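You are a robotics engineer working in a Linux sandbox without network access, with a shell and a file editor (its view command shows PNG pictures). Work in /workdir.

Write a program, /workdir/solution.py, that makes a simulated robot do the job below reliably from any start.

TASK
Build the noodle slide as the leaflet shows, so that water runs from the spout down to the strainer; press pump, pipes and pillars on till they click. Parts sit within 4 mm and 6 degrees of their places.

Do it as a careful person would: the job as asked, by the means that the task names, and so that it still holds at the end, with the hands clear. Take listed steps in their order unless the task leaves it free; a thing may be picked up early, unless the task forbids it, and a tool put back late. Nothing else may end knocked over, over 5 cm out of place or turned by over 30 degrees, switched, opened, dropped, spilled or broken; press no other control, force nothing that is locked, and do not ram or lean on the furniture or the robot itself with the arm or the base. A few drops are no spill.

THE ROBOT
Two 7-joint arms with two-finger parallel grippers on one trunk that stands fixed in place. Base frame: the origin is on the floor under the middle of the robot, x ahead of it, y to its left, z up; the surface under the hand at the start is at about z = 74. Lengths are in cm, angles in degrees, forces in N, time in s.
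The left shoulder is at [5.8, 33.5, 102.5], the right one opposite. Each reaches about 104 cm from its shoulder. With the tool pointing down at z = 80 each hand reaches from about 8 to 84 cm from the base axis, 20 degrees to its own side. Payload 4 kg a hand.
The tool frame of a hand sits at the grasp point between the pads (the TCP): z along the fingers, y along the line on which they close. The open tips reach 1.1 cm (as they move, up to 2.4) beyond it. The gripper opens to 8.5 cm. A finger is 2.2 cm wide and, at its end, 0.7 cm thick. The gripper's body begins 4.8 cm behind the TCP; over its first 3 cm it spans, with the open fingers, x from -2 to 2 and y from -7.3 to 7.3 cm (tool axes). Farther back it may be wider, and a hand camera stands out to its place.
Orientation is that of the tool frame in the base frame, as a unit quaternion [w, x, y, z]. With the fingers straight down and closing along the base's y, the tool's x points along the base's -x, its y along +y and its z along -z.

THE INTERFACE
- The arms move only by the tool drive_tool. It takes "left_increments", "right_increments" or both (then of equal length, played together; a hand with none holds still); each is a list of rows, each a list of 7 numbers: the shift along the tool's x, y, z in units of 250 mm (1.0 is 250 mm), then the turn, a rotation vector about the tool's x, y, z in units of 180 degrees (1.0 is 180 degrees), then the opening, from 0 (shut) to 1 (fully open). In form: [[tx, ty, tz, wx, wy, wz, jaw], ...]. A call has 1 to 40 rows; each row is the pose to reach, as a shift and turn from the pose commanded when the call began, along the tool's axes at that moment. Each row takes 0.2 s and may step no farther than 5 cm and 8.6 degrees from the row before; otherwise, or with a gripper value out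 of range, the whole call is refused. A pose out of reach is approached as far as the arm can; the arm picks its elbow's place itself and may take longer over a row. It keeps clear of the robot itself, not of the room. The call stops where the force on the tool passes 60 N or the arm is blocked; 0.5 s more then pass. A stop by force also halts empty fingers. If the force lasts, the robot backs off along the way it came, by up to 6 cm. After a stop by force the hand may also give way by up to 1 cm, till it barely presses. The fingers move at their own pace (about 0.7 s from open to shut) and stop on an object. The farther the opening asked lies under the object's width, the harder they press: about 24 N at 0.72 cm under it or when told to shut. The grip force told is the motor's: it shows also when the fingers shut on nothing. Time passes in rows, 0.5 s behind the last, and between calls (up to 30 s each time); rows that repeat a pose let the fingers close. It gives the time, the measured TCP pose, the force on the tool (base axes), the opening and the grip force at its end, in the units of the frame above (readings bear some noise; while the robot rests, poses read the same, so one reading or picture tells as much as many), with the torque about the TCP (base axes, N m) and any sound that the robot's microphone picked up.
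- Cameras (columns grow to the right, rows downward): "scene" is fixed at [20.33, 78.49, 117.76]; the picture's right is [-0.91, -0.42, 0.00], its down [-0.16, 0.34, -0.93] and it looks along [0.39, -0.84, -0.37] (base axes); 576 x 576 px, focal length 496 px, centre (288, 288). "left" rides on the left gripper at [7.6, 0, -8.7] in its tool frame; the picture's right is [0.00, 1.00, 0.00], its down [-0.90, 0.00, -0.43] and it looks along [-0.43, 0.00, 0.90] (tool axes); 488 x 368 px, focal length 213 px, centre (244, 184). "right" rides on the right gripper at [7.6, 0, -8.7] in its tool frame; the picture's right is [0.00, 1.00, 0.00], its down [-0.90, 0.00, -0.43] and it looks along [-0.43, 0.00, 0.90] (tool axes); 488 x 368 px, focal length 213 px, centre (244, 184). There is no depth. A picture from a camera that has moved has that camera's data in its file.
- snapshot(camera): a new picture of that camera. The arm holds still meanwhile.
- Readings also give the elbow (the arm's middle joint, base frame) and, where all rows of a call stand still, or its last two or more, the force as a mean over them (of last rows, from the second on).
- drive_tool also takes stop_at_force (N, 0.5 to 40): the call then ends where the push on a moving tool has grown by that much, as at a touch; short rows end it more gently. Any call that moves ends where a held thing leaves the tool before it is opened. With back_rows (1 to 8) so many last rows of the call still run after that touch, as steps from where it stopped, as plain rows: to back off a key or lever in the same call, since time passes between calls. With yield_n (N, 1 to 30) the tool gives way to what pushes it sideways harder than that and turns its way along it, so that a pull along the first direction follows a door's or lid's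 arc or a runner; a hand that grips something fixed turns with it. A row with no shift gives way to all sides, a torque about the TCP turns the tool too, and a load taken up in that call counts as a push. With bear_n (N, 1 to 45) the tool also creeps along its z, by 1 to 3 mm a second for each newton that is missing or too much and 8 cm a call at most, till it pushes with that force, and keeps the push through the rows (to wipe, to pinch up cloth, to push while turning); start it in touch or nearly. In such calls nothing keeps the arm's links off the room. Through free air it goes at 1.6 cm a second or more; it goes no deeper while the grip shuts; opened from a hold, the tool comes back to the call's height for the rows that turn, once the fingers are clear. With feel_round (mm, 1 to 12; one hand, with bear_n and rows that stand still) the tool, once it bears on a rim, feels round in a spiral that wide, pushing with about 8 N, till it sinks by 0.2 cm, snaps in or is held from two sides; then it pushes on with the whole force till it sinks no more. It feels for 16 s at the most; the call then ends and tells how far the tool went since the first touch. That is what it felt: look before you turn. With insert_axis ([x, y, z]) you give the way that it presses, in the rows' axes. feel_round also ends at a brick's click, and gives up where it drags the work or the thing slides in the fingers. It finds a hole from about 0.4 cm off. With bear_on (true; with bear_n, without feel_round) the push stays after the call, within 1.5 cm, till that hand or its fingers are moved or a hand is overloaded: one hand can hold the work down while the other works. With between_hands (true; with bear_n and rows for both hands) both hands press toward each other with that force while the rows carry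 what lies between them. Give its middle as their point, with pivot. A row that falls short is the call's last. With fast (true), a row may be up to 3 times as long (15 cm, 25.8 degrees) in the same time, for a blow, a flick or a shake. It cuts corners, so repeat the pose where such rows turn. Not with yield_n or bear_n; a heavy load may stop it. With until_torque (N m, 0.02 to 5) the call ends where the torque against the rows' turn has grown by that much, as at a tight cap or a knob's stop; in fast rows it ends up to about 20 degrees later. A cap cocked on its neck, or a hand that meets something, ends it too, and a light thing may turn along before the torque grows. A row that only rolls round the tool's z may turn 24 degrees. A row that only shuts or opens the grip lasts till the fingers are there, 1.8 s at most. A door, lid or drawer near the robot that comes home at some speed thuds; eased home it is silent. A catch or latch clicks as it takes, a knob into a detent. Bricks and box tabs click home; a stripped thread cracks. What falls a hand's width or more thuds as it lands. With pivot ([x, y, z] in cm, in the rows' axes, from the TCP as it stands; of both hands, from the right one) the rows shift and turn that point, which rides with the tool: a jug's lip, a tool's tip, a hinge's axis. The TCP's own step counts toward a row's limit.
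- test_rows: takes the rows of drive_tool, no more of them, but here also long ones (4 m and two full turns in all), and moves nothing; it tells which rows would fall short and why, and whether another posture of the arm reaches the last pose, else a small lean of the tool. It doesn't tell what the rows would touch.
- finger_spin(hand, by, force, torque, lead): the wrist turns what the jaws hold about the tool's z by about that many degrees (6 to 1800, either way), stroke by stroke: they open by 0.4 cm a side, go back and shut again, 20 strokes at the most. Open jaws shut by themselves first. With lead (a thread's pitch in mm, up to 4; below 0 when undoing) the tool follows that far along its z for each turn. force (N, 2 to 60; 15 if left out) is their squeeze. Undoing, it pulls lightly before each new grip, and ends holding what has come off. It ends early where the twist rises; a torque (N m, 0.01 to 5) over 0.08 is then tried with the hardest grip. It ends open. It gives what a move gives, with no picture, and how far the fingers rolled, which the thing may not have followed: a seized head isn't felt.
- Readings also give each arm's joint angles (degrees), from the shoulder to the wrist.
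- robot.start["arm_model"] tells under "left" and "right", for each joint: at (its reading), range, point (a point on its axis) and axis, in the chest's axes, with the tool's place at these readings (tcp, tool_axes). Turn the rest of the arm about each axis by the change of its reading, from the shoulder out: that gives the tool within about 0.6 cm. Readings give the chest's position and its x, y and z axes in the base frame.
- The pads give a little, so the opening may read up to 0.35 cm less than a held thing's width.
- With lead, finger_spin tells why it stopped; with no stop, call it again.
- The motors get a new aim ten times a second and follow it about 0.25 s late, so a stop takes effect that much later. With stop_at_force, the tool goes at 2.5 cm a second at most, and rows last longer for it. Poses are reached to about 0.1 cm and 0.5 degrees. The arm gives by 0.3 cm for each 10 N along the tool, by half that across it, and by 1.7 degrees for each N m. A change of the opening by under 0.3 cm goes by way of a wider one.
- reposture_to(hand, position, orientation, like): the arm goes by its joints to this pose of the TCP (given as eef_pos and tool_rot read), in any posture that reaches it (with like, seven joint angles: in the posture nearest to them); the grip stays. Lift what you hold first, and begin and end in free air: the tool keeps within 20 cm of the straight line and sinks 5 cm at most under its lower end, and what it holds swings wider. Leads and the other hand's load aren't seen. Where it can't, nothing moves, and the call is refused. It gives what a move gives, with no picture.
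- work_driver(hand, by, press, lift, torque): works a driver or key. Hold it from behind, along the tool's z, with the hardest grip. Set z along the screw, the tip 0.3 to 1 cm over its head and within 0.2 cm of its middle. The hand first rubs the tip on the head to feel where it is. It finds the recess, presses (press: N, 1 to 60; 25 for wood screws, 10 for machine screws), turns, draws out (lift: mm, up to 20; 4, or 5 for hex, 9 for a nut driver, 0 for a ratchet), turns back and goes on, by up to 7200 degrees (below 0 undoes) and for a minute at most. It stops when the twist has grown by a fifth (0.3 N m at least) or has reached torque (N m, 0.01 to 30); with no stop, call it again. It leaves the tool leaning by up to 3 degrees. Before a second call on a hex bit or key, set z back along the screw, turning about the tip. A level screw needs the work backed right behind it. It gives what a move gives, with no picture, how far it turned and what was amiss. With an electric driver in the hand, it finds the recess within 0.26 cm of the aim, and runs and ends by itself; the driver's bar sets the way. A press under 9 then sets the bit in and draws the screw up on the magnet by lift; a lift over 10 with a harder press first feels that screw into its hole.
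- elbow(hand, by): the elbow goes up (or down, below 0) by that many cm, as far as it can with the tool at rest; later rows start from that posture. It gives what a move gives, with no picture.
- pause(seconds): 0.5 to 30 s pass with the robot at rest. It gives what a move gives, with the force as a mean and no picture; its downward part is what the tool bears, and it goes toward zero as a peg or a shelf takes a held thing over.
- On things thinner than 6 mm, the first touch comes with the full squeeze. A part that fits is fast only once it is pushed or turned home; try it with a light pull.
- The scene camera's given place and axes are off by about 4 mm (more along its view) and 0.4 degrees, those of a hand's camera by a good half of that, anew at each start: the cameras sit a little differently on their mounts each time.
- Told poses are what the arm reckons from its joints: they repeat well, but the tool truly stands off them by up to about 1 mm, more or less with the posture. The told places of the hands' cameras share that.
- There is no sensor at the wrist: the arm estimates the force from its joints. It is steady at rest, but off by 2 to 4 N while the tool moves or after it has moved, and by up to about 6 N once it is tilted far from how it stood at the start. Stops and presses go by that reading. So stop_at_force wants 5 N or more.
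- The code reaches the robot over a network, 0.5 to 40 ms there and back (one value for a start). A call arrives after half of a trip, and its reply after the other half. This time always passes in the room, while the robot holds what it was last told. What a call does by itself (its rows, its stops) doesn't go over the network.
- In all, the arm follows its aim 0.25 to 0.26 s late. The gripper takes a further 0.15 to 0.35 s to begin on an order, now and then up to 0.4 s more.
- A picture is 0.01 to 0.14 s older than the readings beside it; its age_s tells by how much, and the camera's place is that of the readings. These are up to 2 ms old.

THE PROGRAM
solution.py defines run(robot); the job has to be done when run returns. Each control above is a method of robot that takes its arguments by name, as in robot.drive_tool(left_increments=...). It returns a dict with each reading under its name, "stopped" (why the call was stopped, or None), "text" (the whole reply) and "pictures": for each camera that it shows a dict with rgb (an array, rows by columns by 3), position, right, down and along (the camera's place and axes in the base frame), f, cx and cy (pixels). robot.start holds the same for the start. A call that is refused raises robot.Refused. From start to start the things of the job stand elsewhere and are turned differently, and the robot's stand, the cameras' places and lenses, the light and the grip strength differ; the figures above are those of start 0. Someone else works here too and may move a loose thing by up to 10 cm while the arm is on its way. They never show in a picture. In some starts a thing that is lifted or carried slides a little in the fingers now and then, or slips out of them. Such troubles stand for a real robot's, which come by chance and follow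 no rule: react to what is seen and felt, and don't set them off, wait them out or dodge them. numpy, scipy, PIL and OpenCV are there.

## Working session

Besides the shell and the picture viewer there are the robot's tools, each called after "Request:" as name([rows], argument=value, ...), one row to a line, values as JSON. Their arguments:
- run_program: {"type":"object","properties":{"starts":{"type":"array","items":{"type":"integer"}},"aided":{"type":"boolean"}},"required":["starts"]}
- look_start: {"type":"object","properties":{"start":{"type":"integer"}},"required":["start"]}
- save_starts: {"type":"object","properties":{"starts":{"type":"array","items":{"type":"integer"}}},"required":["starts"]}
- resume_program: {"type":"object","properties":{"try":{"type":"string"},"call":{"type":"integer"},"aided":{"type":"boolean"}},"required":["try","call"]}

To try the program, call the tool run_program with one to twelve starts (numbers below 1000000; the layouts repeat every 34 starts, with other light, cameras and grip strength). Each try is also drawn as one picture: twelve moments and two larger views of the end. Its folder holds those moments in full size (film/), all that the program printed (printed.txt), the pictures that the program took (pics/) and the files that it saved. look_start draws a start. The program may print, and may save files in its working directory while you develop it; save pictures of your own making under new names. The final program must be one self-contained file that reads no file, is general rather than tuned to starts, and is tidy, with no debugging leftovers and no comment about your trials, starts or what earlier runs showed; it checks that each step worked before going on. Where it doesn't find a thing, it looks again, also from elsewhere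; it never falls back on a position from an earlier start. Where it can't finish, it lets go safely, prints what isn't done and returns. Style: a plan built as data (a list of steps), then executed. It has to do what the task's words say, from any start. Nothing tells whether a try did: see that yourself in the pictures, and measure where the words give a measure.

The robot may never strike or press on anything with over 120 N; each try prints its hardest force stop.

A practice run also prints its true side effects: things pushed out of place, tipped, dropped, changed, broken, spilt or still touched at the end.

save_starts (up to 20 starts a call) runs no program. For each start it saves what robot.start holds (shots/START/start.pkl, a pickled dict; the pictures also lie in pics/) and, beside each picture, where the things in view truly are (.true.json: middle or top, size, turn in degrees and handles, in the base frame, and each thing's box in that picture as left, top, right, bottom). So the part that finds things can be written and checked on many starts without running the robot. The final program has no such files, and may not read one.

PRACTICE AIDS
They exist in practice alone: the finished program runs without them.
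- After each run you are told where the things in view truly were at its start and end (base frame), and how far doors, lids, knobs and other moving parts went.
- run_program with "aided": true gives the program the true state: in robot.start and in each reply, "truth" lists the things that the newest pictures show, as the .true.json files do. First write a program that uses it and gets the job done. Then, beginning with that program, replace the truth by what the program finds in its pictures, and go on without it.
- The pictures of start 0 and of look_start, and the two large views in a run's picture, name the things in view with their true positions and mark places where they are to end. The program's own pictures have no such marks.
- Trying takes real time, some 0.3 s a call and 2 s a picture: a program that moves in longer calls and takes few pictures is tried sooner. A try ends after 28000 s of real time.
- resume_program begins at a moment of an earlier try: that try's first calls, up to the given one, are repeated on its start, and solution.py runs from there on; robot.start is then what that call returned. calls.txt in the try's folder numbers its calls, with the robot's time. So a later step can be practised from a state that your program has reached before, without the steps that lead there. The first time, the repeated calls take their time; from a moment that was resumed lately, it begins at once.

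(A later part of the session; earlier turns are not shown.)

```bash
cd /workdir && cat dev/p7_plan.py
```

```text
# ---------------------------------------------------------------- choosing grips and ways

Grip = namedtuple("Grip", "cost pose width opening firm")  # pose: of the tool, in the part's frame; firm: fit for pressing
Transfer = namedtuple("Transfer", "cost arm part grip pick_spin place_spin")
APPROACH, NEAR = 7.0, 18.0
SIDE_PITCHES = (42, 48, 54, 66, 72, 78, 90, 102, 114, 126, 132, 138)


def clearance(boxes, pose, points):
    """The least distance, up to 4 cm, from boxes at a pose to the points."""
    local = (points - np.float32(pose[:3, 3])) @ np.float32(pose[:3, :3])
    local = local[((local > boxes[:, 0].min(0) - 4) & (local < boxes[:, 1].max(0) + 4)).all(1)]
    gaps = np.maximum(np.maximum(boxes[:, :1] - local, local - boxes[:, 1:]), 0)
    return np.sqrt(np.sum(gaps ** 2, 2).min(initial=16.0))


def lowest(boxes, pose):
    return pose[2, 3] + np.minimum(boxes[:, 0] * pose[2, :3], boxes[:, 1] * pose[2, :3]).sum(1).min()


def backed(pose, by=APPROACH):
    return pose @ shift(z=-by)


def upright_grips(kind):
    """(cost, pose, width, firm) of the grips from above, straight or leaning."""
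    yaws = {CHUTE: (0, 180), SPOUT: (0, 15, -15, 30, -30, 180, 165, 195, 150, 210)}.get(kind, (0,))
    ways = [(0, 0)]
    if kind is CHUTE:
        ways += [(roll, 0) for roll in (8, -8, 16, -16)] + [(0, along) for along in (2, -2, 4, -4, 6.5, -6.5)]
    for yaw, pitch, (roll, along) in itertools.product(yaws, range(-48, 49, 6), ways):
        yield (abs(pitch) / 12 + abs(wrapped(yaw, 180)) / 60 + abs(roll) / 4 + abs(along),
               shift(along, 0, kind.height - 0.07 * along) @ turn(z=yaw) @ turn(y=pitch) @ turn(x=roll) @ DOWN,
               kind.width, abs(along) <= 2)


def span(points, rim):
    """The width of what lies between the pads, a rim of theirs left out; points are given from the finger tips."""
    x, y, z = points.T
    return 2 * np.abs(y[(np.abs(x) < 1.1 - rim) & (np.abs(y) < FULLY_OPEN / 2) & (z < -rim)]).max(initial=0)


@functools.cache
def side_grips(kind):
    """The same from the side, for a fallen part: the finger tips reach past its axis by a bite.

    A chute or a spout is taken at its socket, with the pads before and behind it; a chute's is flat there.
    """
    points, top, ways = kind.mesh.points, kind.mesh.high[2], []
    yaws, heights = (0,), [0.9, *np.linspace(4.3, top - 1.9, int(top / 3.3) + 1)] if top > 5 else [0.9, 1.6, 0.5 * top]
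    if kind.period == 360:
        yaws, heights = (90, 270), (0.1, 0.4, 0.7)
    for yaw, height, pitch, sign, bite in itertools.product(yaws, heights, SIDE_PITCHES, (1, -1), (1.6, 1.1, 0.7, 0.35, 0)):
        tips = shift(z=height) @ turn(z=yaw) @ turn(y=sign * pitch) @ DOWN @ shift(z=bite - 0.9 * (kind is CHUTE))
        width, firmly = (span(apply(inverse(tips), points), rim) for rim in (0, 0.3))
        pose = backed(tips, finger_tip(width))
        if (bite + 1.1 * abs(np.cos(np.radians(pitch))) > 0.65 and max(width - 0.3, 1) < firmly and width < 7.9
                and clearance(hand_boxes(width + 0.6), pose, points) > 0.15):
            ways.append((abs(pitch - 46) / 12 + abs(height - 0.6 * top) / 2 + 2 * (1.6 - bite), pose, width, False))
    return ways


def grips(part, whim):
    """The ways to hold a part, the plainest first; whim shuffles them for another try."""
    random = np.random.default_rng(whim)
    ways = upright_grips(part.kind)
    if is_fallen(part.pose):
        ways = side_grips(part.kind) + [(cost, pose, width, False) for cost, pose, width, _ in ways]
    return sorted((Grip(cost + 2 * (1.5 - spare) + whim * random.random(), pose, width, min(width + spare, FULLY_OPEN), firm)
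                   for cost, pose, width, firm in ways for spare in (1.5, 0.7)), key=lambda grip: grip.cost)


def strain(arm, pose):
    """How awkward the pose is for the arm; infinite where it is out of reach."""
    if pose[2, 2] > -np.cos(np.radians(57)) or pose[1, 3] * arm.side < -28:
        return np.inf
    stretch, bend, roll, droop, front = arm.posture(pose)
    if not (SHORTEST_STRETCH < stretch <= LONGEST_STRETCH and bend < SHARPEST_BEND and abs(roll) < 148
            and droop > 10 and front - APPROACH * pose[0, 2] > 22):
        return np.inf
    return (max(0, abs(roll) - 110) / 30 + abs(roll) / 400 + max(0, 25 - droop) / 8
            + max(0, stretch - 70) / 2 + max(0, 40 - stretch) / 5)


def crowding(arm, pose, boxes, ground, points):
    """How tight the hand's way to the pose is; infinite where it would touch something."""
    gap = 4.0 if lowest(boxes, pose) > ground + 0.25 else 0.0
    way = [backed(pose, by) for by in (0, 2, 4.5, APPROACH)] + [shift(z=z) @ backed(pose) for z in (4, 9, 15)]
    for step in way + [shift(z=z) @ pose for z in (3, 7)]:
        if gap < 0.25:
            return np.inf
        gap = min(gap, clearance(boxes, arm.leaned(step), points))
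    return 3 * max(0, 1.6 - gap) ** 2 if gap >= 0.25 else np.inf


def best_spin(scene, arm, kind, pose, grip, points, limit=np.inf):
    """(cost, spin): the best way to have the hand at the grip on a part at this pose."""
    ground = TABLE + FLOOR * scene.in_basin(pose[:3, 3])
    boxes = grip_boxes(grip.opening, grip.width)
    near = points[np.linalg.norm(points[:, :2] - pose[:2, 3], axis=1) < 36]
    choice = limit, None
    for cost, spin in sorted((strain(arm, pose @ turn(z=spin) @ grip.pose), spin) for spin in kind.spins):
        if cost >= choice[0]:
            break
        cost += crowding(arm, pose @ turn(z=spin) @ grip.pose, boxes, ground, near)
        if cost < choice[0]:
            choice = cost, spin
    return choice


def plan_transfer(scene, arms, parts, goal, whim=0, firm=True, ways=None):
    """The easiest way to bring one of the parts to the goal in one grip, or None. ways narrows the grips and arms."""
    choice, limit = None, np.inf
    for part in parts:
        if scene.is_taken(part, goal):
            continue
        points = scene.points(part)
        for grip, arm in ways or itertools.product(grips(part, whim), arms):
            room = limit - grip.cost
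            if room <= 0:
                break
            if (firm and not grip.firm) or min(strain(arm, goal @ turn(z=spin) @ grip.pose) for spin in part.kind.spins) >= room:
                continue
            pick, pick_spin = best_spin(scene, arm, part.kind, part.pose, grip, points, room)
            if pick_spin is not None:
                place, place_spin = best_spin(scene, arm, part.kind, goal, grip, points, room - pick)
                if place_spin is not None:
                    limit = grip.cost + pick + place
                    choice = Transfer(limit, arm, part, grip, pick_spin, place_spin)
    return choice


def takings(scene, arms, part, whim):
    """The grips and arms with which the part can be taken where it is."""
    points = scene.points(part)
    return [(grip, arm) for grip, arm in itertools.product(grips(part, whim), arms)
            if best_spin(scene, arm, part.kind, part.pose, grip, points)[1] is not None]


def turnings(kind, rest, place):
    """The pose rest at the place, turned by the yaws that make a difference."""
    return placings(rest, place[None], range(0, 360 if is_fallen(rest) else kind.period or 1, 45))


def stations(scene, part, rest):
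    """Poses like rest in which the part could be set on free table, the roomiest first."""
    points = scene.points(part)
    places = lattice(scene.table[0] + (-17, 7), scene.table[1] + (-44, 44), 3.0, TABLE)
    places = places[~scene.in_basin(places)]
    room = cKDTree(points[:, :2]).query(places[:, :2])[0]
    places = places[np.argsort(np.abs(places[:, 1]) / 20 - np.minimum(room, 11))]
    while len(places):
        for pose in turnings(part.kind, rest, places[0]):
            if clearance(part.kind.mesh.box, pose, points) > 2.5:
                yield pose
        places = places[np.linalg.norm(places - places[0], axis=1) > 7]


def plan_detour(scene, arms, parts, goal, whim):
    """(transfer, station) that sets one of the parts down where it is easier to take, else a neighbour aside, or None.

    A fallen part is stood up, or first laid so that it can be stood up.
    """
    def gap(point):
        return min(np.linalg.norm(point - place) for place in [goal[:3, 3]] + [part.middle() for part in parts])

    def helps(mover, station):
        home, mover.pose = mover.pose, scene.settled(mover.kind, station)
        if mover in parts and is_fallen(station):
            ways, place = takings(scene, arms, mover, 0), scene.ground(mover.kind, station)[:3, 3]
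            onward = ways and any(plan_transfer(scene, arms, [mover], pose, firm=False, ways=ways)
                                  for release in mover.kind.releases for pose in turnings(mover.kind, release, place))
        else:
            onward = plan_transfer(scene, arms, parts, goal, firm=not is_fallen(parts[0].pose))
        mover.pose = home
        return onward

    neighbours = sorted((other for other in scene.loose() if other.pose is not None and other not in parts
                         and gap(other.middle()) < NEAR), key=lambda other: gap(other.middle()) - other.middle()[2])
    fallback = None
    for mover in parts + neighbours:
        ways = takings(scene, arms, mover, whim)
        rests = mover.kind.releases + mover.kind.sides if is_fallen(mover.pose) else [np.eye(4)]
        for station in itertools.chain(*(itertools.islice(stations(scene, mover, rest), 64) for rest in rests if ways)):
            if mover not in parts and gap(mover.middle(station)) < NEAR + 2:
                continue
            transfer = plan_transfer(scene, arms, [mover], station, firm=False, ways=ways)
            if transfer and helps(mover, station):
                return transfer, station
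            if transfer and (mover not in parts or lean(mover.pose) - lean(station) > 45):
                fallback = fallback or (transfer, station)
                if mover not in parts:
                    break
    return fallback


def plan_drag(scene, arms, part, whim):
    """(arm, pose, stroke) with which shut fingers bring a fallen part nearer to where it can be taken, or None.

    They shove it from behind; a flat-sided part may also be drawn by pressing on its back.
    """
    points, home, boxes, mesh = scene.points(part), part.pose, hand_boxes(0), part.kind.mesh
    body = apply(home, mesh.points)
    centre, ground = body.mean(0), body[:, 2].min()
    core = apply(home, mesh.middle + (mesh.points - mesh.middle) * (1 - 1.4 / (mesh.high - mesh.low)))
    obstacles = cKDTree(points[points[:, 2] > ground + 0.3])
    points = points[np.linalg.norm(points[:, :2] - centre[:2], axis=1) < 40]
    backs = [(x, y, body[np.linalg.norm(body[:, :2] - (x, y), axis=1) < 1.3, 2].max() - 0.9)
             for x, y, _ in (centre, apply(home, 0.9 * UP), apply(home, 0.7 * mesh.high[2] * UP)) if part.kind.period]

    def room(stroke):
        return obstacles.query(core + stroke, distance_upper_bound=3.0)[0].min(initial=3.0)

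    def drags(stroke):
        way = unit(stroke)
        in_line = body[np.abs(np.cross(body - centre, way)[:, 2]) < 1.2] - centre
        x, y, _ = centre + way * ((in_line @ way).min() - 1.6)
        for tips, pitch, yaw, arm in itertools.product([(x, y, ground + 0.9)] + backs, (0, 12, -12, 24, -24, 36, -36, 48, -48),
                                                       range(0, 360, 30), arms):
            pose = backed(shift(*tips) @ turn(z=yaw) @ turn(y=pitch) @ DOWN, finger_tip(0))
            path = [shift(*stroke * share) @ pose for share in (0, 1, 0.5)]
            if all(strain(arm, step) < 4 and crowding(arm, step, boxes, ground, points) < np.inf for step in path):
                yield arm, pose, stroke

    def helps(stroke):
        part.pose = shift(*stroke) @ home
        ways, part.pose = takings(scene, arms, part, 0), home
        return len(ways) > 3

    random, fallback = np.random.default_rng(whim), None
    strokes = [apply(turn(z=yaw), (length, 0, 0)) for yaw in range(0, 360, 20) for length in (3.5, 6.5)]
    strokes = [stroke for stroke in strokes if min(map(room, np.linspace(0, stroke, 9))) > 0.7 * min(room(0), 1.0)]
    for stroke in sorted(strokes, key=lambda stroke: 0.1 * stroke[0] - room(stroke) + 0.5 * whim * random.random()):
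        drag = next(drags(stroke), None)
        if drag and helps(stroke):
            return drag
        fallback = fallback or drag
    return fallback


def plan_way(arm, goal, opening, points):
    """Three legs to the goal: up, across at the least height that is clear, and down."""
    bodies, floor = [(hand_boxes(max(opening, arm.width)), np.eye(4))], TABLE + 22
    if arm.held:
        bodies, floor = bodies + [(arm.held.kind.mesh.box, arm.hold)], TABLE
    for height in np.arange(max(min(arm.tool[2, 3], goal[2, 3]), floor), 126, 2.0):
        start, end = (shift(z=max(height - pose[2, 3], 0)) @ pose for pose in (arm.eased(), goal))
        across = [arm.leaned(start)] + arm.swing(start, end)
        dense = [across[0]] + [pose for a, b in zip(across, across[1:]) for pose in between(a, b, 2.3)]
        if all(clearance(boxes, pose @ offset, points) > 2.4 and lowest(boxes, pose @ offset) > TABLE + 2
               for pose in dense for boxes, offset in bodies):
            up, down = ([arm.leaned(pose) for pose in between(a, b, 3.0) if distance(a, b) > 0]
                        for a, b in ((arm.tool, start), (end, goal)))
            return up, across[1:], down
    raise Setback("there is no clear way")
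```

```bash
cd /workdir && cat dev/p8_build.py dev/rec.py; tail -30 solution.py
```

```text
# ---------------------------------------------------------------- doing the steps

SURVEY = turn(z=180) @ turn(y=25) @ DOWN
CLOSE_VIEWS = ((40, 20, 26), (0, 5, 20), (-100, -10, 18))
WIDE_VIEWS = ((40, 25, 40), (-60, 25, 40))
HOVER = 2.0
DRAG, TOUCH, PUSH, PRESS = 5.0, 8.0, 12.0, 24.0
TRIES = 16


class Builder:
    def __init__(self, robot):
        self.arms = [Arm(robot, "left"), Arm(robot, "right")]
        self.scene = Scene()
        self.surveys, self.calibrated = 0, False
        self.scene.find_basin([Picture(robot.start["pictures"][arm.name], arm.width, arm.mount) for arm in self.arms])

    # -------- getting about

    def travel(self, arm, goal, opening=None):
        opening = arm.opening if opening is None else opening
        up, across, down = plan_way(arm, goal, opening, self.scene.points(arm.held))
        arm.move(up)
        arm.opening = opening
        arm.move(across)
        arm.move(down)

    def park(self, arm):
        rest = shift(36, 52 * arm.side, 108) @ turn(z=180 + 25 * arm.side) @ DOWN
        if distance(arm.tool, rest) > 2:
            self.travel(arm, rest)
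        if arm.is_wound():
            arm.unwind()
            arm.move([rest])

    def make_ready(self, arm):
        """Parks the other arm, and this one too if it has to unwind."""
        for other in self.arms:
            if other is not arm or arm.is_wound():
                self.park(other)

    # -------- looking

    def survey(self):
        """Pictures of the whole table from above, each time from other places."""
        pictures = []
        dx, dy = 5 * min(self.surveys, 1) * np.cos(2.4 * self.surveys + np.array([0, np.pi / 2]))
        self.surveys += 1
        for arm in self.arms:
            self.make_ready(arm)
            far = 30 if arm.side > 0 else -40
            for x, y in ((-8, far), (15, far), (12, 8 * arm.side), (-8, 16 * arm.side)):
                self.travel(arm, arm.leaned(shift(*self.scene.table + (x + dx, y + dy, 34)) @ SURVEY), FULLY_OPEN)
                pictures.append(arm.look())
        return pictures

    def basin_views(self, views):
        """Pictures of the basin from (yaw, slant, gap), or from as much farther as is clear."""
        pictures = []
        points, boxes = self.scene.points(), hand_boxes(FULLY_OPEN)
        for arm in self.arms[::-1]:
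            self.make_ready(arm)
            for yaw, slant, nearest in views:
                for gap in range(nearest, 50, 3):
                    pose = arm.leaned(camera_pose(self.scene.basin[:3, 3], 180 + yaw * arm.side, slant, gap))
                    if min(clearance(boxes, arm.leaned(shift(z=z) @ pose), points) for z in (0, 5, 10)) > 3.5:
                        self.travel(arm, pose, FULLY_OPEN)
                        pictures.append(arm.look())
                        break
        return pictures

    def first_look(self):
        """Finds everything on the table and calibrates the cameras on the basin."""
        pictures = self.survey()
        if self.scene.basin is None and not self.scene.find_basin(pictures):
            raise Setback("the basin isn't to be seen")
        self.scene.calibrate(self.arms, pictures)
        self.scene.find_leaflet(pictures)
        self.scene.find_parts(pictures)
        if any(part.pose is None for part in self.scene.parts):
            self.scene.find_parts(pictures + self.survey())
        self.scene.calibrate(self.arms, pictures + self.basin_views(CLOSE_VIEWS))
        self.calibrated = True

    def look_again(self):
        pictures = self.survey()
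        if not self.scene.track_basin(pictures) and not self.scene.find_basin(pictures):
            raise Setback("the basin isn't to be seen")
        for part, pose in self.scene.unseated(pictures):
            part.step, part.pose, part.dropped = None, pose, True
        self.scene.find_parts(pictures)
        self.scene.find_toppled(pictures)

    def inspect(self):
        """A last look at the whole slide; a doubt is settled from other places."""
        pictures = self.basin_views(WIDE_VIEWS)
        self.scene.track_basin(pictures)
        if any(self.scene.unseated(pictures)):
            self.look_again()

    def measure_hold(self, arm, picture):
        """Measures how the part lies in the fingers now. Returns whether it was made out."""
        kind, view = arm.held.kind, inverse(picture.pose) @ arm.tool
        hold = inverse(arm.tool) @ aimed(kind, arm.tool @ arm.hold, [picture])
        x, support = fit_with_jumps(kind.mesh, [picture], lambda x: [view @ twist(x) @ hold],
                                    (0.08, 0.03, 0.04, 0.2, 0.5, 2 if kind is SPOUT else 0.5), (0.35, 0, 0.35, 0, 4, 0))
        arm.hold = twist(x) @ hold
        return support > 0.12

    # -------- handling

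    def approach(self, arm, part, grip):
        """Brings the open fingers round the part, which has to be where it was expected."""
        expected, name = part.pose, part.kind.name
        self.make_ready(arm)
        self.travel(arm, arm.leaned(backed(expected @ grip.pose)), grip.opening)
        self.scene.follow_parts(part, arm.look())
        if part.pose is None or distance(part.pose, expected) > 1.0 or angle_between(part.pose, expected) > 12:
            part.doubts.append(part.middle(expected))
            raise Setback(f"the {name} isn't where it was")
        aim = part.pose @ grip.pose
        if clearance(grip_boxes(grip.opening, grip.width), aim, self.scene.points(part)) < 0.05:
            raise Setback(f"something stands in the way of the {name}")
        arm.move([arm.leaned(backed(aim, APPROACH - 1))])
        if arm.drive([arm.leaned(pose) for pose in between(arm.tool, aim, 1.0)], stop_at_force=TOUCH + 1):
            raise Setback(f"the hand touched something on its way to the {name}")
        arm.move([aim])
        if not self.scene.refit(part, arm.look(), heading(expected), (0.2, 0.2, 3), (0.25, 0.25, 0)).confirms(0.35):
            raise Setback(f"the {name} isn't where it was")

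    def pick(self, transfer):
        arm, part, kind = transfer.arm, transfer.part, transfer.part.kind
        part.pose = part.pose @ turn(z=transfer.pick_spin)
        self.approach(arm, part, transfer.grip)
        arm.shut()
        if abs(arm.width - transfer.grip.width) > 0.5:
            part.doubts.append(part.middle())
            raise Setback(f"the fingers missed the {kind.name}")
        # The pads centre the part and square its flat sides, so only its place along them is open.
        found = self.scene.refit(part, arm.look(), heading(arm.tool @ DOWN), (0.2, 0.1, 4 if kind is SPOUT else 1), (0.35, 0, 0))
        part.pose = arm.source = kind.alike(found.pose, part.pose)
        arm.held, arm.hold, arm.girth = part, inverse(arm.tool) @ part.pose, arm.width

    def lower(self, arm, aim, depth):
        """Lowers the tool to the aim and a little beyond, till the part touches."""
        arm.move([shift(z=depth + 0.7) @ aim])
        arm.drive(between(arm.tool, shift(z=-0.7) @ aim, 0.25), stop_at_force=TOUCH)
        arm.check_grip()

    def let_go(self, arm):
        if arm.held and arm.is_empty():
            arm.held.pose, arm.held.dropped = None, True
        elif arm.held:
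            arm.held.pose = arm.tool @ arm.hold
        arm.held = None
        arm.open()
        arm.move([arm.leaned(pose) for pose in between(arm.tool, backed(arm.tool), 1.5)])

    def set_down(self, arm, pose):
        part = arm.held
        self.travel(arm, arm.leaned(shift(z=HOVER + 1) @ pose @ inverse(arm.hold)))
        self.measure_hold(arm, arm.look())
        self.lower(arm, pose @ inverse(arm.hold), 0.8)
        self.let_go(arm)
        part.pose = pose if pose is arm.source else self.scene.settled(part.kind, pose)
        self.scene.relocate(part, arm.look())

    def drag(self, part, arm, pose, stroke):
        """Lowers the shut fingers onto the part's back or behind it, and takes it along."""
        self.make_ready(arm)
        self.travel(arm, shift(z=3.5) @ pose, 0)
        if arm.drive(between(arm.tool, pose, 0.25), stop_at_force=DRAG + 1):
            arm.bear(DRAG, stroke)
        else:
            arm.drive(between(arm.tool, shift(*stroke) @ pose, 0.25), stop_at_force=DRAG + 1)
        part.pose = shift(*stroke) @ part.pose
        arm.move([shift(z=4) @ arm.tool])

    def seat(self, arm, step, spin):
        """One go at fitting the held part. Returns whether it clicked or sank to its seat."""
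        def aim():
            return self.scene.basin @ step.place @ turn(z=spin) @ inverse(arm.hold)

        def gap():
            return arm.tool[2, 3] - aim()[2, 3]

        def home():
            return "snap" in arm.heard if step.clicks else gap() < min(0.55 * step.depth, 0.7)

        self.travel(arm, arm.leaned(shift(z=step.depth + HOVER) @ aim()))
        picture = arm.look()
        if not self.measure_hold(arm, picture):
            raise Setback(f"the {step.kind.name} has shifted in the fingers")
        arm.held.pose = arm.tool @ arm.hold
        self.scene.track_basin([picture])
        if clearance(hand_boxes(arm.width), aim(), self.scene.points(arm.held)) < 0.1:
            raise Setback(f"the {step.kind.name} lies too crooked in the fingers")
        arm.heard = ""
        self.lower(arm, aim(), step.depth)
        if not home():
            arm.bear(PUSH)
        if not home() and gap() > 0.55 * step.depth:
            arm.bear(TOUCH, feel_round=5)
        if not home() and step.clicks and gap() < 0.7 * step.depth:
            arm.bear(PRESS)
        return home()

    def has_landed(self, arm, step):
        """Whether the held part had dropped onto its seat. It may have clicked, so it is pressed and not lifted."""
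        def offset():
            return (arm.tool @ arm.hold - self.scene.basin @ step.place)[:3, 3]

        if not step.clicks or np.hypot(*offset()[:2]) > 0.5 or offset()[2] > step.depth + 0.5:
            return False
        arm.heard = ""
        arm.bear(PRESS)
        self.measure_hold(arm, arm.look())
        return "snap" in arm.heard or offset()[2] < 0.55 * step.depth

    def free_hands(self):
        """Puts back what is held and lifts the hands clear."""
        for arm in self.arms:
            if not arm.is_empty():
                self.set_down(arm, arm.source)
            elif arm.closed or clearance(hand_boxes(arm.width), arm.tool, self.scene.points()) < 2 or arm.tool[2, 3] < TABLE + 8:
                self.let_go(arm)

    # -------- steps

    def fit_part(self, transfer, step):
        """Picks the part, seats it and checks the seat: by its click, else by sight."""
        arm, part, scene = transfer.arm, transfer.part, self.scene
        self.pick(transfer)
        if not self.has_landed(arm, step) and not any(self.seat(arm, step, transfer.place_spin) for _ in range(3)):
            raise Setback(f"the {part.kind.name} doesn't go on")
        if step.clicks:
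            part.step = step
        self.let_go(arm)
        pictures = [arm.look()]
        scene.track_basin(pictures)
        if not step.clicks:
            found, misfit = scene.misfit(part, step, pictures)
            if misfit > 1 or not found.confirms(0.7):
                part.pose, part.dropped = found.pose if found.quality > SURE else None, True
                raise Setback(f"the {part.kind.name} doesn't sit right")
        part.step, part.pose = step, scene.basin @ step.place

    def rearrange(self, parts, whim):
        """Makes one of the parts easier to take: by a detour, by unseating what is above it, or by a drag."""
        scene, part = self.scene, parts[0]
        goal = scene.basin @ next(step.place for step in scene.undone() if step.kind is part.kind)
        detour = plan_detour(scene, self.arms, parts, goal, whim)
        if detour:
            transfer, station = detour
            self.pick(transfer)
            self.set_down(transfer.arm, station @ turn(z=transfer.place_spin))
        elif part in scene.strays() and scene.roof(part):
            scene.roof(part).step = None
        else:
            drag = is_fallen(part.pose) and plan_drag(scene, self.arms, part, whim)
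            part.doubts.append(part.middle())
            if drag:
                self.drag(part, *drag)
            raise Setback(f"no grip on the {part.kind.name} was within reach")

    def attempt(self, step, whim):
        """Does the step, or something that makes it possible. Stray parts are taken out of the basin first."""
        scene = self.scene
        parts = [part for part in scene.loose(step.kind) if part.pose is not None]
        if any(stray.kind is not step.kind for stray in scene.strays()):
            self.rearrange(scene.strays()[:1], whim)
        elif not parts:
            scene.loose(step.kind)[0].misses += 1
            raise Setback(f"the {step.kind.name} isn't to be seen")
        else:
            transfer = plan_transfer(scene, self.arms, parts, scene.basin @ step.place, whim)
            if transfer:
                self.fit_part(transfer, step)
            else:
                self.rearrange(parts, whim)

    def build(self):
        """Works on the first step that isn't done; after a setback it looks at everything anew."""
        tries, setbacks, unsure = Counter(), Counter(), True
        while self.scene.undone() and tries[self.scene.undone()[0].text] < TRIES:
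            text = self.scene.undone()[0].text
            tries[text] += 1
            try:
                if unsure:
                    self.free_hands()
                    (self.look_again if self.calibrated else self.first_look)()
                unsure = False
                self.attempt(self.scene.undone()[0], setbacks[text] // 2)
                if not self.scene.undone():
                    self.inspect()
            except Setback as setback:
                print(f"{text}: {setback}")
                setbacks[text] += 1
                unsure = True

    def withdraw(self):
        """Leaves both hands empty and clear of the slide."""
        for _ in range(3):
            try:
                self.free_hands()
                for arm in self.arms:
                    self.park(arm)
                return
            except Setback as setback:
                print(f"withdrawing: {setback}")


def run(robot):
    builder = Builder(robot)
    builder.build()
    builder.withdraw()
    for step in builder.scene.undone():
        print("not done:", step.text)


import pickle, time, traceback
np.set_printoptions(precision=2, suppress=True, linewidth=200)
TRACE = []
class Recorder:
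    def __init__(s, robot):
        s._r = robot; s.start = robot.start; s.Refused = robot.Refused; s.log = [('start', {}, s._pack(robot.start))]
    def _pack(s, rep):
        rep = dict(rep)
        if rep.get('pictures'):
            rep['pictures'] = {c: {**p, 'rgb': cv2.imencode('.png', np.asarray(p['rgb']))[1].tobytes()} for c, p in rep['pictures'].items()}
        return rep
    def __getattr__(s, name):
        def call(**kw):
            rep = getattr(s._r, name)(**kw); s.log.append((name, kw, s._pack(rep)))
            opts = {k: v for k, v in kw.items() if not k.endswith('increments') and k not in ('camera', 'insert_axis')}
            if name == 'drive_tool' and (opts or rep.get('stopped') or rep.get('heard')):
                h = 'left' if 'left_increments' in kw else 'right'
                say(f"      {opts} -> {rep.get(h + '_eef_pos')} F{rep.get(h + '_force')} w{rep.get(h + '_grip_width')} {(rep.get('stopped') or '')[:70]} {rep.get('heard') or ''}")
            return rep
        return call
def say(*a): TRACE.append(f'[{len(REC.log) - 1}] ' + ' '.join(map(str, a)))
def show(v):
    if isinstance(v, np.ndarray) and v.shape == (4, 4): return f'<{v[:3, 3]} yaw{heading(v):.1f} lean{lean(v):.1f}>'
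    if isinstance(v, Transfer): return f'T({v.cost:.1f} {v.arm.name} {v.part.kind.name} {show(v.part.pose)} tilt{lean(v.grip.pose @ DOWN):.0f} o{v.grip.opening:.1f} {v.grip.pose[:3, 3]} {v.pick_spin} {v.place_spin})'
    if isinstance(v, Step): return v.text
    if isinstance(v, Part): return v.kind.name
    if isinstance(v, Arm): return v.name
    if isinstance(v, (tuple, list)): return '(' + ' '.join(map(show, v)) + ')'
    if isinstance(v, (float, np.floating)): return f'{v:.2f}'
    if isinstance(v, (Picture, Builder, Scene)): return ''
    return str(v)
def spy(owner, name, before=False, after=None):
    get, put = (owner.get, owner.__setitem__) if isinstance(owner, dict) else (lambda n: getattr(owner, n, None), lambda n, v: setattr(owner, n, v))
    f = get(name)
    if f is None: return
    def g(*a, **k):
        if before: say(name, *map(show, a))
        t = time.time()
        try: r = f(*a, **k)
        except Setback as e:
            say('   !!', name, e); raise
        if not before or r is not None or after: say('   ', name, '->', show(r) if r is not None else '', after(*a) if after else '', f'{time.time() - t:.0f}s' if time.time() - t > 3 else '')
        return r
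    put(name, g)
spy(Builder, 'attempt', True)
spy(Builder, 'look_again', True)
spy(Arm, 'unwind', after=lambda a: a.joints)
spy(Scene, 'misfit')
spy(Builder, 'fit_part')
spy(Builder, 'pick', True, lambda b, t, *a: f'w{t.arm.width} hold {show(t.grip.pose @ t.arm.hold) if t.arm.held else None}')
spy(Builder, 'set_down')
_mh = Builder.measure_hold
def measure_hold(b, arm, picture):
    old = arm.hold; r = _mh(b, arm, picture); d = arm.hold @ inverse(old)
    say('    check_hold -> (' + str(np.r_[d[:3, 3], rotation_vector(d)]), '%.2f)' % fit(arm.held.kind.mesh, [picture], lambda x: [inverse(picture.pose) @ arm.tool @ arm.hold], [1])[1]); return r
Builder.measure_hold = measure_hold
RATE, LEFT, SCATTER, BROWN_IN = 0.0, [2], [], []
def drop_on_way(b, arm, goal, lo=-2, hi=14):
    rng = np.random.default_rng(int(abs(arm.tool[0, 3] * 1000 + arm.tool[1, 3] * 77)))
    way = sum(map(list, plan_way(arm, goal, arm.opening, b.scene.points(arm.held))), [])
    out = np.array([(np.abs(apply(inverse(b.scene.basin), p[:3, 3]))[:2] - 14.4).max() for p in way])
    k = int(np.clip(np.argmax(out < rng.uniform(lo, hi)), 1, len(way) - 2))
    arm.drive(way[:k]); arm.closed = False; arm.drive(way[k:k + 4]); say('TEST DROP', arm.held.kind.name, way[k][:3, 3] - b.scene.basin[:3, 3]); arm.shut(); arm.check_grip()
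_travel = Builder.travel
def travel(b, arm, goal, opening=None):
    rng = np.random.default_rng(int(abs(arm.tool[0, 3] * 1000 + arm.tool[1, 3] * 77)) + 1)
    if arm.held and LEFT[0] and any(s.clicks and s.kind is arm.held.kind for s in PLAN) and distance(arm.tool, goal) > 8 and b.scene.in_basin(goal[:3, 3]) and rng.random() < RATE:
        LEFT[0] -= 1
        drop_on_way(b, arm, goal)
    if BROWN_IN and arm.held and arm.held.kind is BROWN_PIPE and b.scene.in_basin(goal[:3, 3]) and distance(arm.tool, goal) > 8:
        BROWN_IN.clear(); drop_on_way(b, arm, goal, -8, -1)
    _travel(b, arm, goal, opening)
_attempt = Builder.attempt
def attempt(b, step, whim):
    if SCATTER and step.kind is GREEN_PIPE:
        SCATTER.clear()
        for st in PLAN[5:]:
            if not st.clicks: continue
            try:
                goal = b.scene.basin @ st.place
                t = plan_transfer(b.scene, b.arms, [p for p in b.scene.loose(st.kind) if p.pose is not None], goal, 0)
                if not t: continue
                b.pick(t); drop_on_way(b, t.arm, t.arm.leaned(shift(z=4) @ goal @ turn(z=t.place_spin) @ inverse(t.arm.hold)))
            except Setback: b.free_hands()
        say('SCATTERED'); raise Setback('scattered')
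    _attempt(b, step, whim)
    
TOSS = [SLEEVE, POT, STRAINER, CHUTE, SPOUT]
def attempt2(b, step, whim):
    if TOSS:
        kinds = TOSS[:]; TOSS.clear()
        rng = np.random.default_rng(int(abs(b.arms[0].mount[0]) * 1e6))
        for kind in kinds:
            try:
                st = [s for s in PLAN if s.kind is kind][0]; ps = [p for p in b.scene.loose(kind) if p.pose is not None]
                t = plan_transfer(b.scene, b.arms, ps, b.scene.basin @ st.place, 0)
                if not t: continue
                arm = t.arm
                spot = next((s for s in stations(b.scene, t.part, np.eye(4)) if s[1, 3] * arm.side > 0 and s[0, 3] > b.scene.table[0] - 13), t.part.pose)
                b.pick(t)
                goal = arm.leaned(shift(*spot[:2, 3], TABLE + rng.uniform(11, 16)) @ turn(z=180) @ DOWN)
                b.travel(arm, goal)
                a = rng.uniform(35, 60) * rng.choice([-1, 1])
                tilt = turn(x=a) if kind.period == 360 or rng.random() < .3 else turn(y=abs(a))
                arm.drive(between(arm.tool, arm.leaned(arm.tool @ tilt)))
                arm.opening = FULLY_OPEN; arm.open(); say('TEST DROP', kind.name); arm.shut(); b.let_go(arm); t.part.pose = spot
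                b.travel(arm, arm.leaned(shift(z=10) @ goal)); arm.tossed = t.part
                TOSSED.append(t.part)
            except Setback: b.free_hands()
        for p in TOSSED: p.pose = None
        say('SCATTERED'); raise Setback('scattered')
    attempt(b, step, whim)
TOSSED = []
Builder.attempt = attempt2
Builder.travel = travel
spy(Builder, 'seat', after=lambda b, arm, step, spin: 'gap %.2f' % (arm.tool - b.scene.basin @ step.place @ turn(z=spin) @ inverse(arm.hold))[2, 3])
spy(globals(), 'plan_detour')
spy(globals(), 'plan_drag')
spy(Builder, 'drag')
spy(Builder, 'rearrange', True)
spy(Scene, 'find_toppled', after=lambda s, *a: ' '.join(f'{p.kind.name}:{p.middle().round(1)}{lean(p.pose):.0f}' for p in s.loose() if p.pose is not None and lean(p.pose) > 0.1))
spy(Scene, 'relocate', after=lambda s, p, *a: p.kind.name + show(p.pose))
spy(Scene, 'track_basin', after=lambda s, *a: show(s.basin))
spy(Scene, 'calibrate', after=lambda s, arms, p: show(s.basin) + str(arms[0].mount) + str(arms[1].mount))
spy(Scene, 'find_parts', after=lambda s, *a: ' '.join(f'{p.kind.name}:{None if p.pose is None else p.pose[:2, 3].round(1)}' for p in s.loose()))
_run = run
def run(robot):
    global REC
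    REC = Recorder(robot)
    try: _run(REC)
    except SystemExit: pass
    except BaseException: say(traceback.format_exc()); raise
    finally:
        pickle.dump(REC.log, open('rec.pkl', 'wb')); open('trace.txt', 'w').write('\n'.join(TRACE) + '\n')
        pose = self.tool @ turned_about(np.eye(4), -HAND_LENGTH * UP, (0, 55 * self.is_flipped(), 0))
        quaternion = np.roll(Rotation.from_matrix(pose[:3, :3]).as_quat(), 1)
        try:
            self.note(self.robot.reposture_to(hand=self.name, position=pose[:3, 3].tolist(),
                                              orientation=quaternion.tolist(), like=PLAIN_POSTURE))
        except self.robot.Refused:
            print(f"the {self.name} arm keeps its posture")

    def shut(self):
        self.closed = True
        self.drive([self.tool] * 3)

    def open(self):
        """Back to the opening that the fingers had before they shut."""
        self.closed = False
        self.drive([self.tool] * 3)


def camera_pose(target, yaw, slant, gap):
    """The tool pose from which the camera, gap away, has the target in clear view.

    The tool closes along y turned by yaw. With no slant the target lies straight below the camera.
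    """
    pose = turn(z=yaw) @ turn(y=15 - slant) @ DOWN
    ray = apply(turn(z=yaw) @ turn(y=-slant), -UP)
    return shift(*target - gap * ray - (pose @ CAMERA)[:3, 3]) @ pose
def run(robot):
    a=Arm.__new__(Arm);a.robot=robot;a.name='right';a.side=-1;a.shoulder=np.array([5.8,-33.5,102.5]);a.opening=6.2;a.closed=False;a.heard='';a.held=None
    a.note(robot.pause(seconds=0.5));print(a.joints,a.tool[:3,3]);T=a.tool
    a.unwind();print(a.joints,a.tool[:3,3]);a.move([T]);print(a.joints,a.tool[:3,3])
```

Request:
resume_program(try="037_start119", call=82)

```text
start 119: the program ran to its end; ended at 163 s after 3 calls; force stops 0; side effects: none; picture: runs/039_start119/film.png
truly, at the start (base frame, cm): green chute middle [45.6, 39.5, 76.4], turned -93.0 degrees; green chute middle [53.6, 34.5, 76.4], turned 87.0 degrees; green chute middle [67.0, 36.0, 76.4], turned -86.0 degrees; green chute middle [77.9, 41.2, 76.4], turned -104.0 degrees; blue filter sleeve middle [39.9, -15.1, 75.4], turned 82.0 degrees; water spout middle [36.7, 19.0, 75.6], turned 92.0 degrees; noodle strainer middle [51.2, -16.9, 76.0], turned 180.0 degrees; red relish pot middle [65.7, -21.5, 76.0], turned 150.0 degrees; red relish pot middle [51.4, -34.9, 76.0], turned -179.0 degrees; red pillar middle [64.7, -12.2, 82.4], turned -69.0 degrees; yellow pillar middle [79.0, -27.3, 80.4], turned -142.0 degrees; blue pillar middle [75.6, -14.0, 78.4], turned -43.0 degrees; white pillar middle [64.5, -38.6, 76.4], turned -155.0 degrees; little white pump middle [43.7, -26.7, 76.4], turned -15.0 degrees; long green pipe middle [58.1, -32.4, 79.9], turned -58.0 degrees; short brown pipe middle [67.4, -28.2, 78.3], turned -79.0 degrees
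truly, at the end (base frame, cm): green chute middle [45.6, 39.5, 76.4], turned -93.0 degrees; green chute middle [53.6, 34.5, 76.4], turned 87.0 degrees; green chute middle [67.0, 36.0, 76.4], turned -86.0 degrees; green chute middle [77.9, 41.2, 76.4], turned -104.0 degrees; blue filter sleeve middle [61.7, 50.6, 75.4], turned 149.0 degrees; water spout middle [36.7, 19.0, 75.6], turned 92.0 degrees; noodle strainer middle [51.2, -16.9, 76.0], turned 180.0 degrees; red relish pot middle [65.7, -21.5, 76.0], turned 150.0 degrees; red relish pot middle [52.4, -36.8, 76.0], turned -168.0 degrees; red pillar middle [64.7, -12.2, 82.4], turned -69.0 degrees; yellow pillar middle [79.0, -27.3, 80.4], turned -142.0 degrees; blue pillar middle [75.6, -14.0, 78.4], turned -43.0 degrees; white pillar middle [64.5, -38.6, 76.4], turned -155.0 degrees; little white pump middle [43.7, -26.7, 76.4], turned -15.0 degrees; long green pipe middle [58.1, -32.4, 79.9], turned -58.0 degrees; short brown pipe middle [67.4, -28.2, 78.3], turned -79.0 degrees
[ -86.9   41.4 -103.6   92.1 -139.6  -97.6  140.1] [ 36.07 -52.   108.  ]
[  0.8   6.6  38.1  94.5 -26.8  28.   27.9] [ 59.08 -62.74 121.1 ]
[ 7.7  6.7 45.8 94.8 -4.9 80.5 13.7] [ 36.13 -51.89 108.07]
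```

```bash
cd /workdir && ls runs | tail -12; cat t11.py; cat t65.py; cat chk.py
```

```text
034_start116
034_start117
035_start114
036_start114
037_start115
037_start116
037_start117
037_start118
037_start119
037_start120
038_start119
039_start119
from dv import *
BAS={0:(56.5,-3),1:(56.5,-8),2:(51.5,2),3:(51.5,2),4:(61.5,-3),5:(56.5,-3),6:(51.5,-8),7:(61.5,-8),8:(56.5,-8),9:(56.5,7),10:(51.5,-3),11:(51.5,7),12:(51.5,-8),13:(51.5,7),14:(56.5,-8),15:(66.5,2),16:(61.5,-3),17:(56.5,7),18:(61.5,-13),19:(51.5,-3)}
def true_scene(i):
    s=pickle.load(open(f'shots/{i}/start.pkl','rb'))
    class R: start=s
    arms=[Arm(R,'left'),Arm(R,'right')];sc=Scene();sc.set_basin(shift(*BAS[i],74))
    sc.find_leaflet([Picture(s['pictures'][h],8.5,np.zeros(6)) for h in('left','right')])
    for k,T in start_truth(i):
        [p for p in sc.parts if p.kind is KIND[k] and p.pose is None][0].pose=T
    return sc,arms
if __name__=='__main__':
  for i in map(int,sys.argv[1:]):
    sc,arms=true_scene(i);t=time.time();out=[]
    for st in PLAN:
        ps=[p for p in sc.loose(st.kind) if p.pose is not None]
        if not ps: out.append('?');continue
        tr=plan_transfer(sc,arms,ps,sc.basin@st.place);d=''
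        for _ in range(3):
            if tr: break
            tr,stn=plan_detour(sc,arms,ps,sc.basin@st.place,0);d+=f'[{tr.part.kind.name} {tr.part.pose[:2,3].round()}->{stn[:2,3].round()} {tr.cost:.0f}]';tr.part.pose=stn
            tr=plan_transfer(sc,arms,ps,sc.basin@st.place)
        if d: out.append(d)
        p=tr.part if tr else ps[0]
        out.append(f'{tr.arm.name[0]}{lean(tr.grip.pose@DOWN):.0f}'+(f'({tr.cost:.0f})' if tr.cost>3 else '') if tr else 'NONE'+str(p.pose[:2,3].round()))
        p.step=st;sc.set_basin(sc.basin)
    print(i,(sc.leaflet-sc.basin)[:2,3].round(),' '.join(out),round(time.time()-t))
# Monte Carlo: a part lies somewhere along its way; can the planner get it home?  t65.py SEED steps layouts...
from t11 import *
def solve(sc,arms,k,n=14):
    d=''
    for _ in range(n):
        st=sc.undone()[0];ps=[p for p in sc.loose(st.kind) if p.pose is not None]
        if any(s.kind is not st.kind for s in sc.strays()): ps=sc.strays()[:1]
        else:
            t=plan_transfer(sc,arms,ps,sc.basin@st.place)
            if t:
                if st is PLAN[k]: return True,d
                t.part.step=st;sc.set_basin(sc.basin);d+=f'[{[s is st for s in PLAN].index(True)}]';continue
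        p=ps[0];goal=sc.basin@next(s.place for s in sc.undone() if s.kind is p.kind)
        r=plan_detour(sc,arms,ps,goal,0)
        if r:
            tr,stn=r;d+=('n' if tr.part not in ps else 'L' if is_fallen(stn) else 'U')+f'{tr.cost:.0f} ';tr.part.pose=sc.settled(tr.part.kind,stn)
        elif p in sc.strays() and sc.roof(p): sc.roof(p).step=None;d+='off '
        else:
            g=is_fallen(p.pose) and plan_drag(sc,arms,p,0)
            if not g: return False,d
            d+=f'D{g[2][:2].round().astype(int)} ';p.pose=shift(*g[2]*.85)@p.pose
    return False,d+'loop'
def case(i,k,seed):
    rng=np.random.default_rng([i,k,seed]);sc,arms=true_scene(i)
    for st in PLAN[:k]:
        c=sorted(sc.loose(st.kind),key=lambda p:p.pose is None);c[0].step=st
    sc.set_basin(sc.basin);st=PLAN[k];p=sc.loose(st.kind)[0]
    if p.pose is None: return None
    pts=sc.points(p);tree=cKDTree(pts[pts[:,2]>74.65]);goal=(sc.basin@st.place)[:2,3];m=p.kind.mesh
    rest=p.kind.rests[1+rng.integers(len(p.kind.rests)-1)]
    for _ in range(300):
        xy=p.pose[:2,3]+(goal-p.pose[:2,3])*rng.uniform(0,1)**1.5+rng.normal(0,4,2)
        F=sc.settled(p.kind,shift(*xy,74)@turn(z=rng.uniform(0,360))@rest)
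        if xy[0]>sc.basin[0,3]-21 and tree.query(apply(F,m.points))[0].min()>.25 and clearance(m.box*.6+.4*m.middle,F,pts)>0: break
    p.pose=F;return sc,arms,st,p
if __name__=='__main__':
  seed=int(sys.argv[1]);ks=list(map(int,sys.argv[2].split(',')))
  for i in map(int,sys.argv[3:]):
    out=[];t=time.time()
    for k in ks:
        c=case(i,k,seed)
        if not c: continue
        t1=time.time();sc,arms,st,p=c;rel=(p.middle()-sc.basin[:3,3])[:2].round();inb=sc.in_basin(p.middle());ax=round(heading(p.pose));ln=lean(p.pose)
        ok,d=solve(sc,arms,k);out.append(f"{k}{'B' if inb else ''}{'i' if ln>150 else ''}:{d}"+('' if ok else f'FAIL{rel}{ax}')+(f'({time.time()-t1:.0f}s)' if time.time()-t1>20 else ''))
    print(i,'|'.join(out),round(time.time()-t),flush=True)
# verdict from the truth in an aided run: every part against its place in the basin's frame (basin fitted to the four pillars)
from dv import *
import re
def verdict(run):
    L=pickle.load(open(f'runs/{run}/rec.pkl','rb'));T=[]
    for n,kw,r in L[::-1][:14]:
        for t in r.get('truth') or []:
            if t['name'] in NAMES and not any(u['name']==t['name'] and np.linalg.norm(np.subtract(u['centre'],t['centre']))<1.5 for u in T): T.append(t)
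    P=[(truepose(t),t['tilt']) for t in T];pl={k:p for (k,p),_ in P if k in POSTS or k=='pump'};ref={**POSTS,'pump':PUMP_PEG}
    pl={k:p for k,p in pl.items() if abs(p[2,3]-74.6)<.15}
    if len(pl)<3: return 'too few fast parts'
    a=np.array([ref[k] for k in pl]);b=np.array([p[:2,3] for p in pl.values()]);a0,b0=a-a.mean(0),b-b.mean(0)
    B=turn(z=np.degrees(np.arctan2(np.sum(a0[:,0]*b0[:,1]-a0[:,1]*b0[:,0]),np.sum(a0*b0))));B[:3,3]=(*(b.mean(0)-B[:2,:2]@a.mean(0)),74)
    bad=[];wd=wy=0
    for st in PLAN:
        c=[(distance(p,B@st.place),p,tl) for (k,p),tl in P if KIND[k] is st.kind]
        if not c: bad.append('unseen '+st.kind.name);continue
        d,p,tl=min(c,key=lambda v:v[0]);y=abs(wrapped(heading(p)-heading(B@st.place),st.kind.period)) if st.kind.period else 0
        if d>.35 or y>4.5 or tl>3: bad.append(f'{st.kind.name} d{d:.2f} y{y:.0f} t{tl}')
        else: wd,wy=max(wd,d),max(wy,y)
    return f'{"OK" if not bad else bad} worst {wd:.2f}cm {wy:.1f}deg basin yaw {heading(B):.1f}'
for pat in sys.argv[1:]:
  for d in sorted(glob.glob(f'runs/{pat}*')):
    run=d[5:];tr=open(d+'/trace.txt').read()
    jumps=[m for m in re.findall(r'\[(\d+)\]\s+check_hold -> \(\[([^\]]*)\] ([\d.]+)',tr) if (np.abs(np.array(m[1].split(),float))>(.2,.2,.22,2,2,2)).any() or float(m[2])<.28]
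    q=[float(x) for x in re.findall(r'misfit -> \(\(([\d.]+)',tr)]
    print(run,verdict(run),'feels',tr.count('feel_round'),'minq',min(q,default=0))
    for m in jumps: print('     slide',m[0],np.array(m[1].split(),float),m[2])
    for l in tr.split('\n'):
        if re.search(r'!! (attempt|look_again)|TEST DROP|thud|Error|plan_detour|seat -> False|passed its|blocked',l): print('    ',l[:170])
```

```bash
cd /workdir && (python t11.py 0 1 2 3 4 5 6 7 8 9 > o1.txt 2>&1 & python t11.py 10 11 12 13 14 15 16 17 18 19 > o2.txt 2>&1; wait); cat o1.txt o2.txt
```

```text
0 [24. -1.] l0 r0(5) r0 r6 r6(5) r0 r6(6) r6 r0 l0 r0 l6 l0 l0 r24(8) r0 22
1 [20.  0.] r18 r0(5) r0 r6 r6(5) r0 r12(4) r0 r0 r0 r0 r12 l6 l0 r0 r0 19
2 [21.  8.] l0 r6(5) l0 r6 r24(5) r0 r12(9) r0 r0 r0 l0 l12 l0 l0 r0 r0 14
3 [24. -3.] r6 l0(5) r6 r6 l0(5) r0 [red pillar [ 68. -24.]->[ 46. -24.] 0] r6(3) r0 r0 r0 l0 l0 l0 l0 r0 r0 24
4 [28.  7.] r6 r0(5) r0 r12 r6(5) r0 r0 r6 r0 r0 l0 r24(6) l6 l12 r0 r0 19
5 [38. 13.] r6 r6(5) r0 r0 r24(5) r0 r0(4) r18 r0 r12 r0 l6 l0 l0 r0 l12(4) 15
6 [25. -2.] l0 r0(8) r0 r6 r6(5) r0 l0(5) r0 r0 r0 r0 l0 r0(3) l0 r0 r0 17
7 [26. 14.] r6 r0(5) r0 r0 r6(5) r0 r0 r12 r0 r24(3) l0 r0 l18 l0 r0(3) l0 16
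8 [25. -3.] r0 r0(5) r0 r0 r24(5) r0 r6(5) r6 r12 r0 l18 r0(3) l6(4) l0 r0 r0 16
9 [24.  2.] r6 r6(5) l0 r0 l0(5) r0 [white pillar [ 80. -17.]->[ 40. -19.] 6] l0 r6 r0 r6 l0 l0 l0 l12 r0 l0 16
10 [22.  3.] l0 r6(6) r0 r6 r24(5) r0 r0 l0 r0 r0 l6 l0 l0 l0 r0(3) r0 18
11 [25. -3.] r6 l0(5) r0 r6 r6(5) r0 l0 r0 l6 l0 l0 l0 l0(5) l0 r0 l18(5) 19
12 [27. -6.] r12 r0(5) r0 l0 r6(5) r0 r0 r24(8) r0 r0 l0 l6 l0 l24(4) r0 r0 14
13 [25. -3.] l0 l0(5) l0 r0 r6(5) r0 r6(4) r0 r0 l0 l0 l0 l0 l0 r0 l18(5) 18
14 [25. -9.] r12 l0(5) r0 r0 r24(5) r0 r0 r0 r0 r0 l0 r0 r6(5) l0 r0 l0 23
15 [20. -5.] r0 r0(5) r0 r24(3) l6(4) r0 [white pillar [ 75. -25.]->[ 70. -24.] 0] l36(7) r18 r0 r0 l0 l17(8) l6(4) l0 r6(5) l0 19
16 [30.  8.] l0 r18(6) r0 r6 r6(5) r0 r0 r6 r6 r0 l0 r24(3) l12 l0 r0 l0 14
17 [25. -0.] r0 l0(5) r0 r0 l6(4) r0 r0(3) r6 r12 r0 l0 l0 l0 l6 r0 r0 22
18 [26.  4.] r0 r0(5) r0 r0 r6(4) r0 r0 r6 r30(3) r0 l0 r0 r0 l6 r0 r0(5) 17
19 [22. -6.] l0 l0(5) r0 r6 r6(5) r0 l0 r6 r0 r0 l0 l0 l0(3) l0 r6(6) r0 23
```

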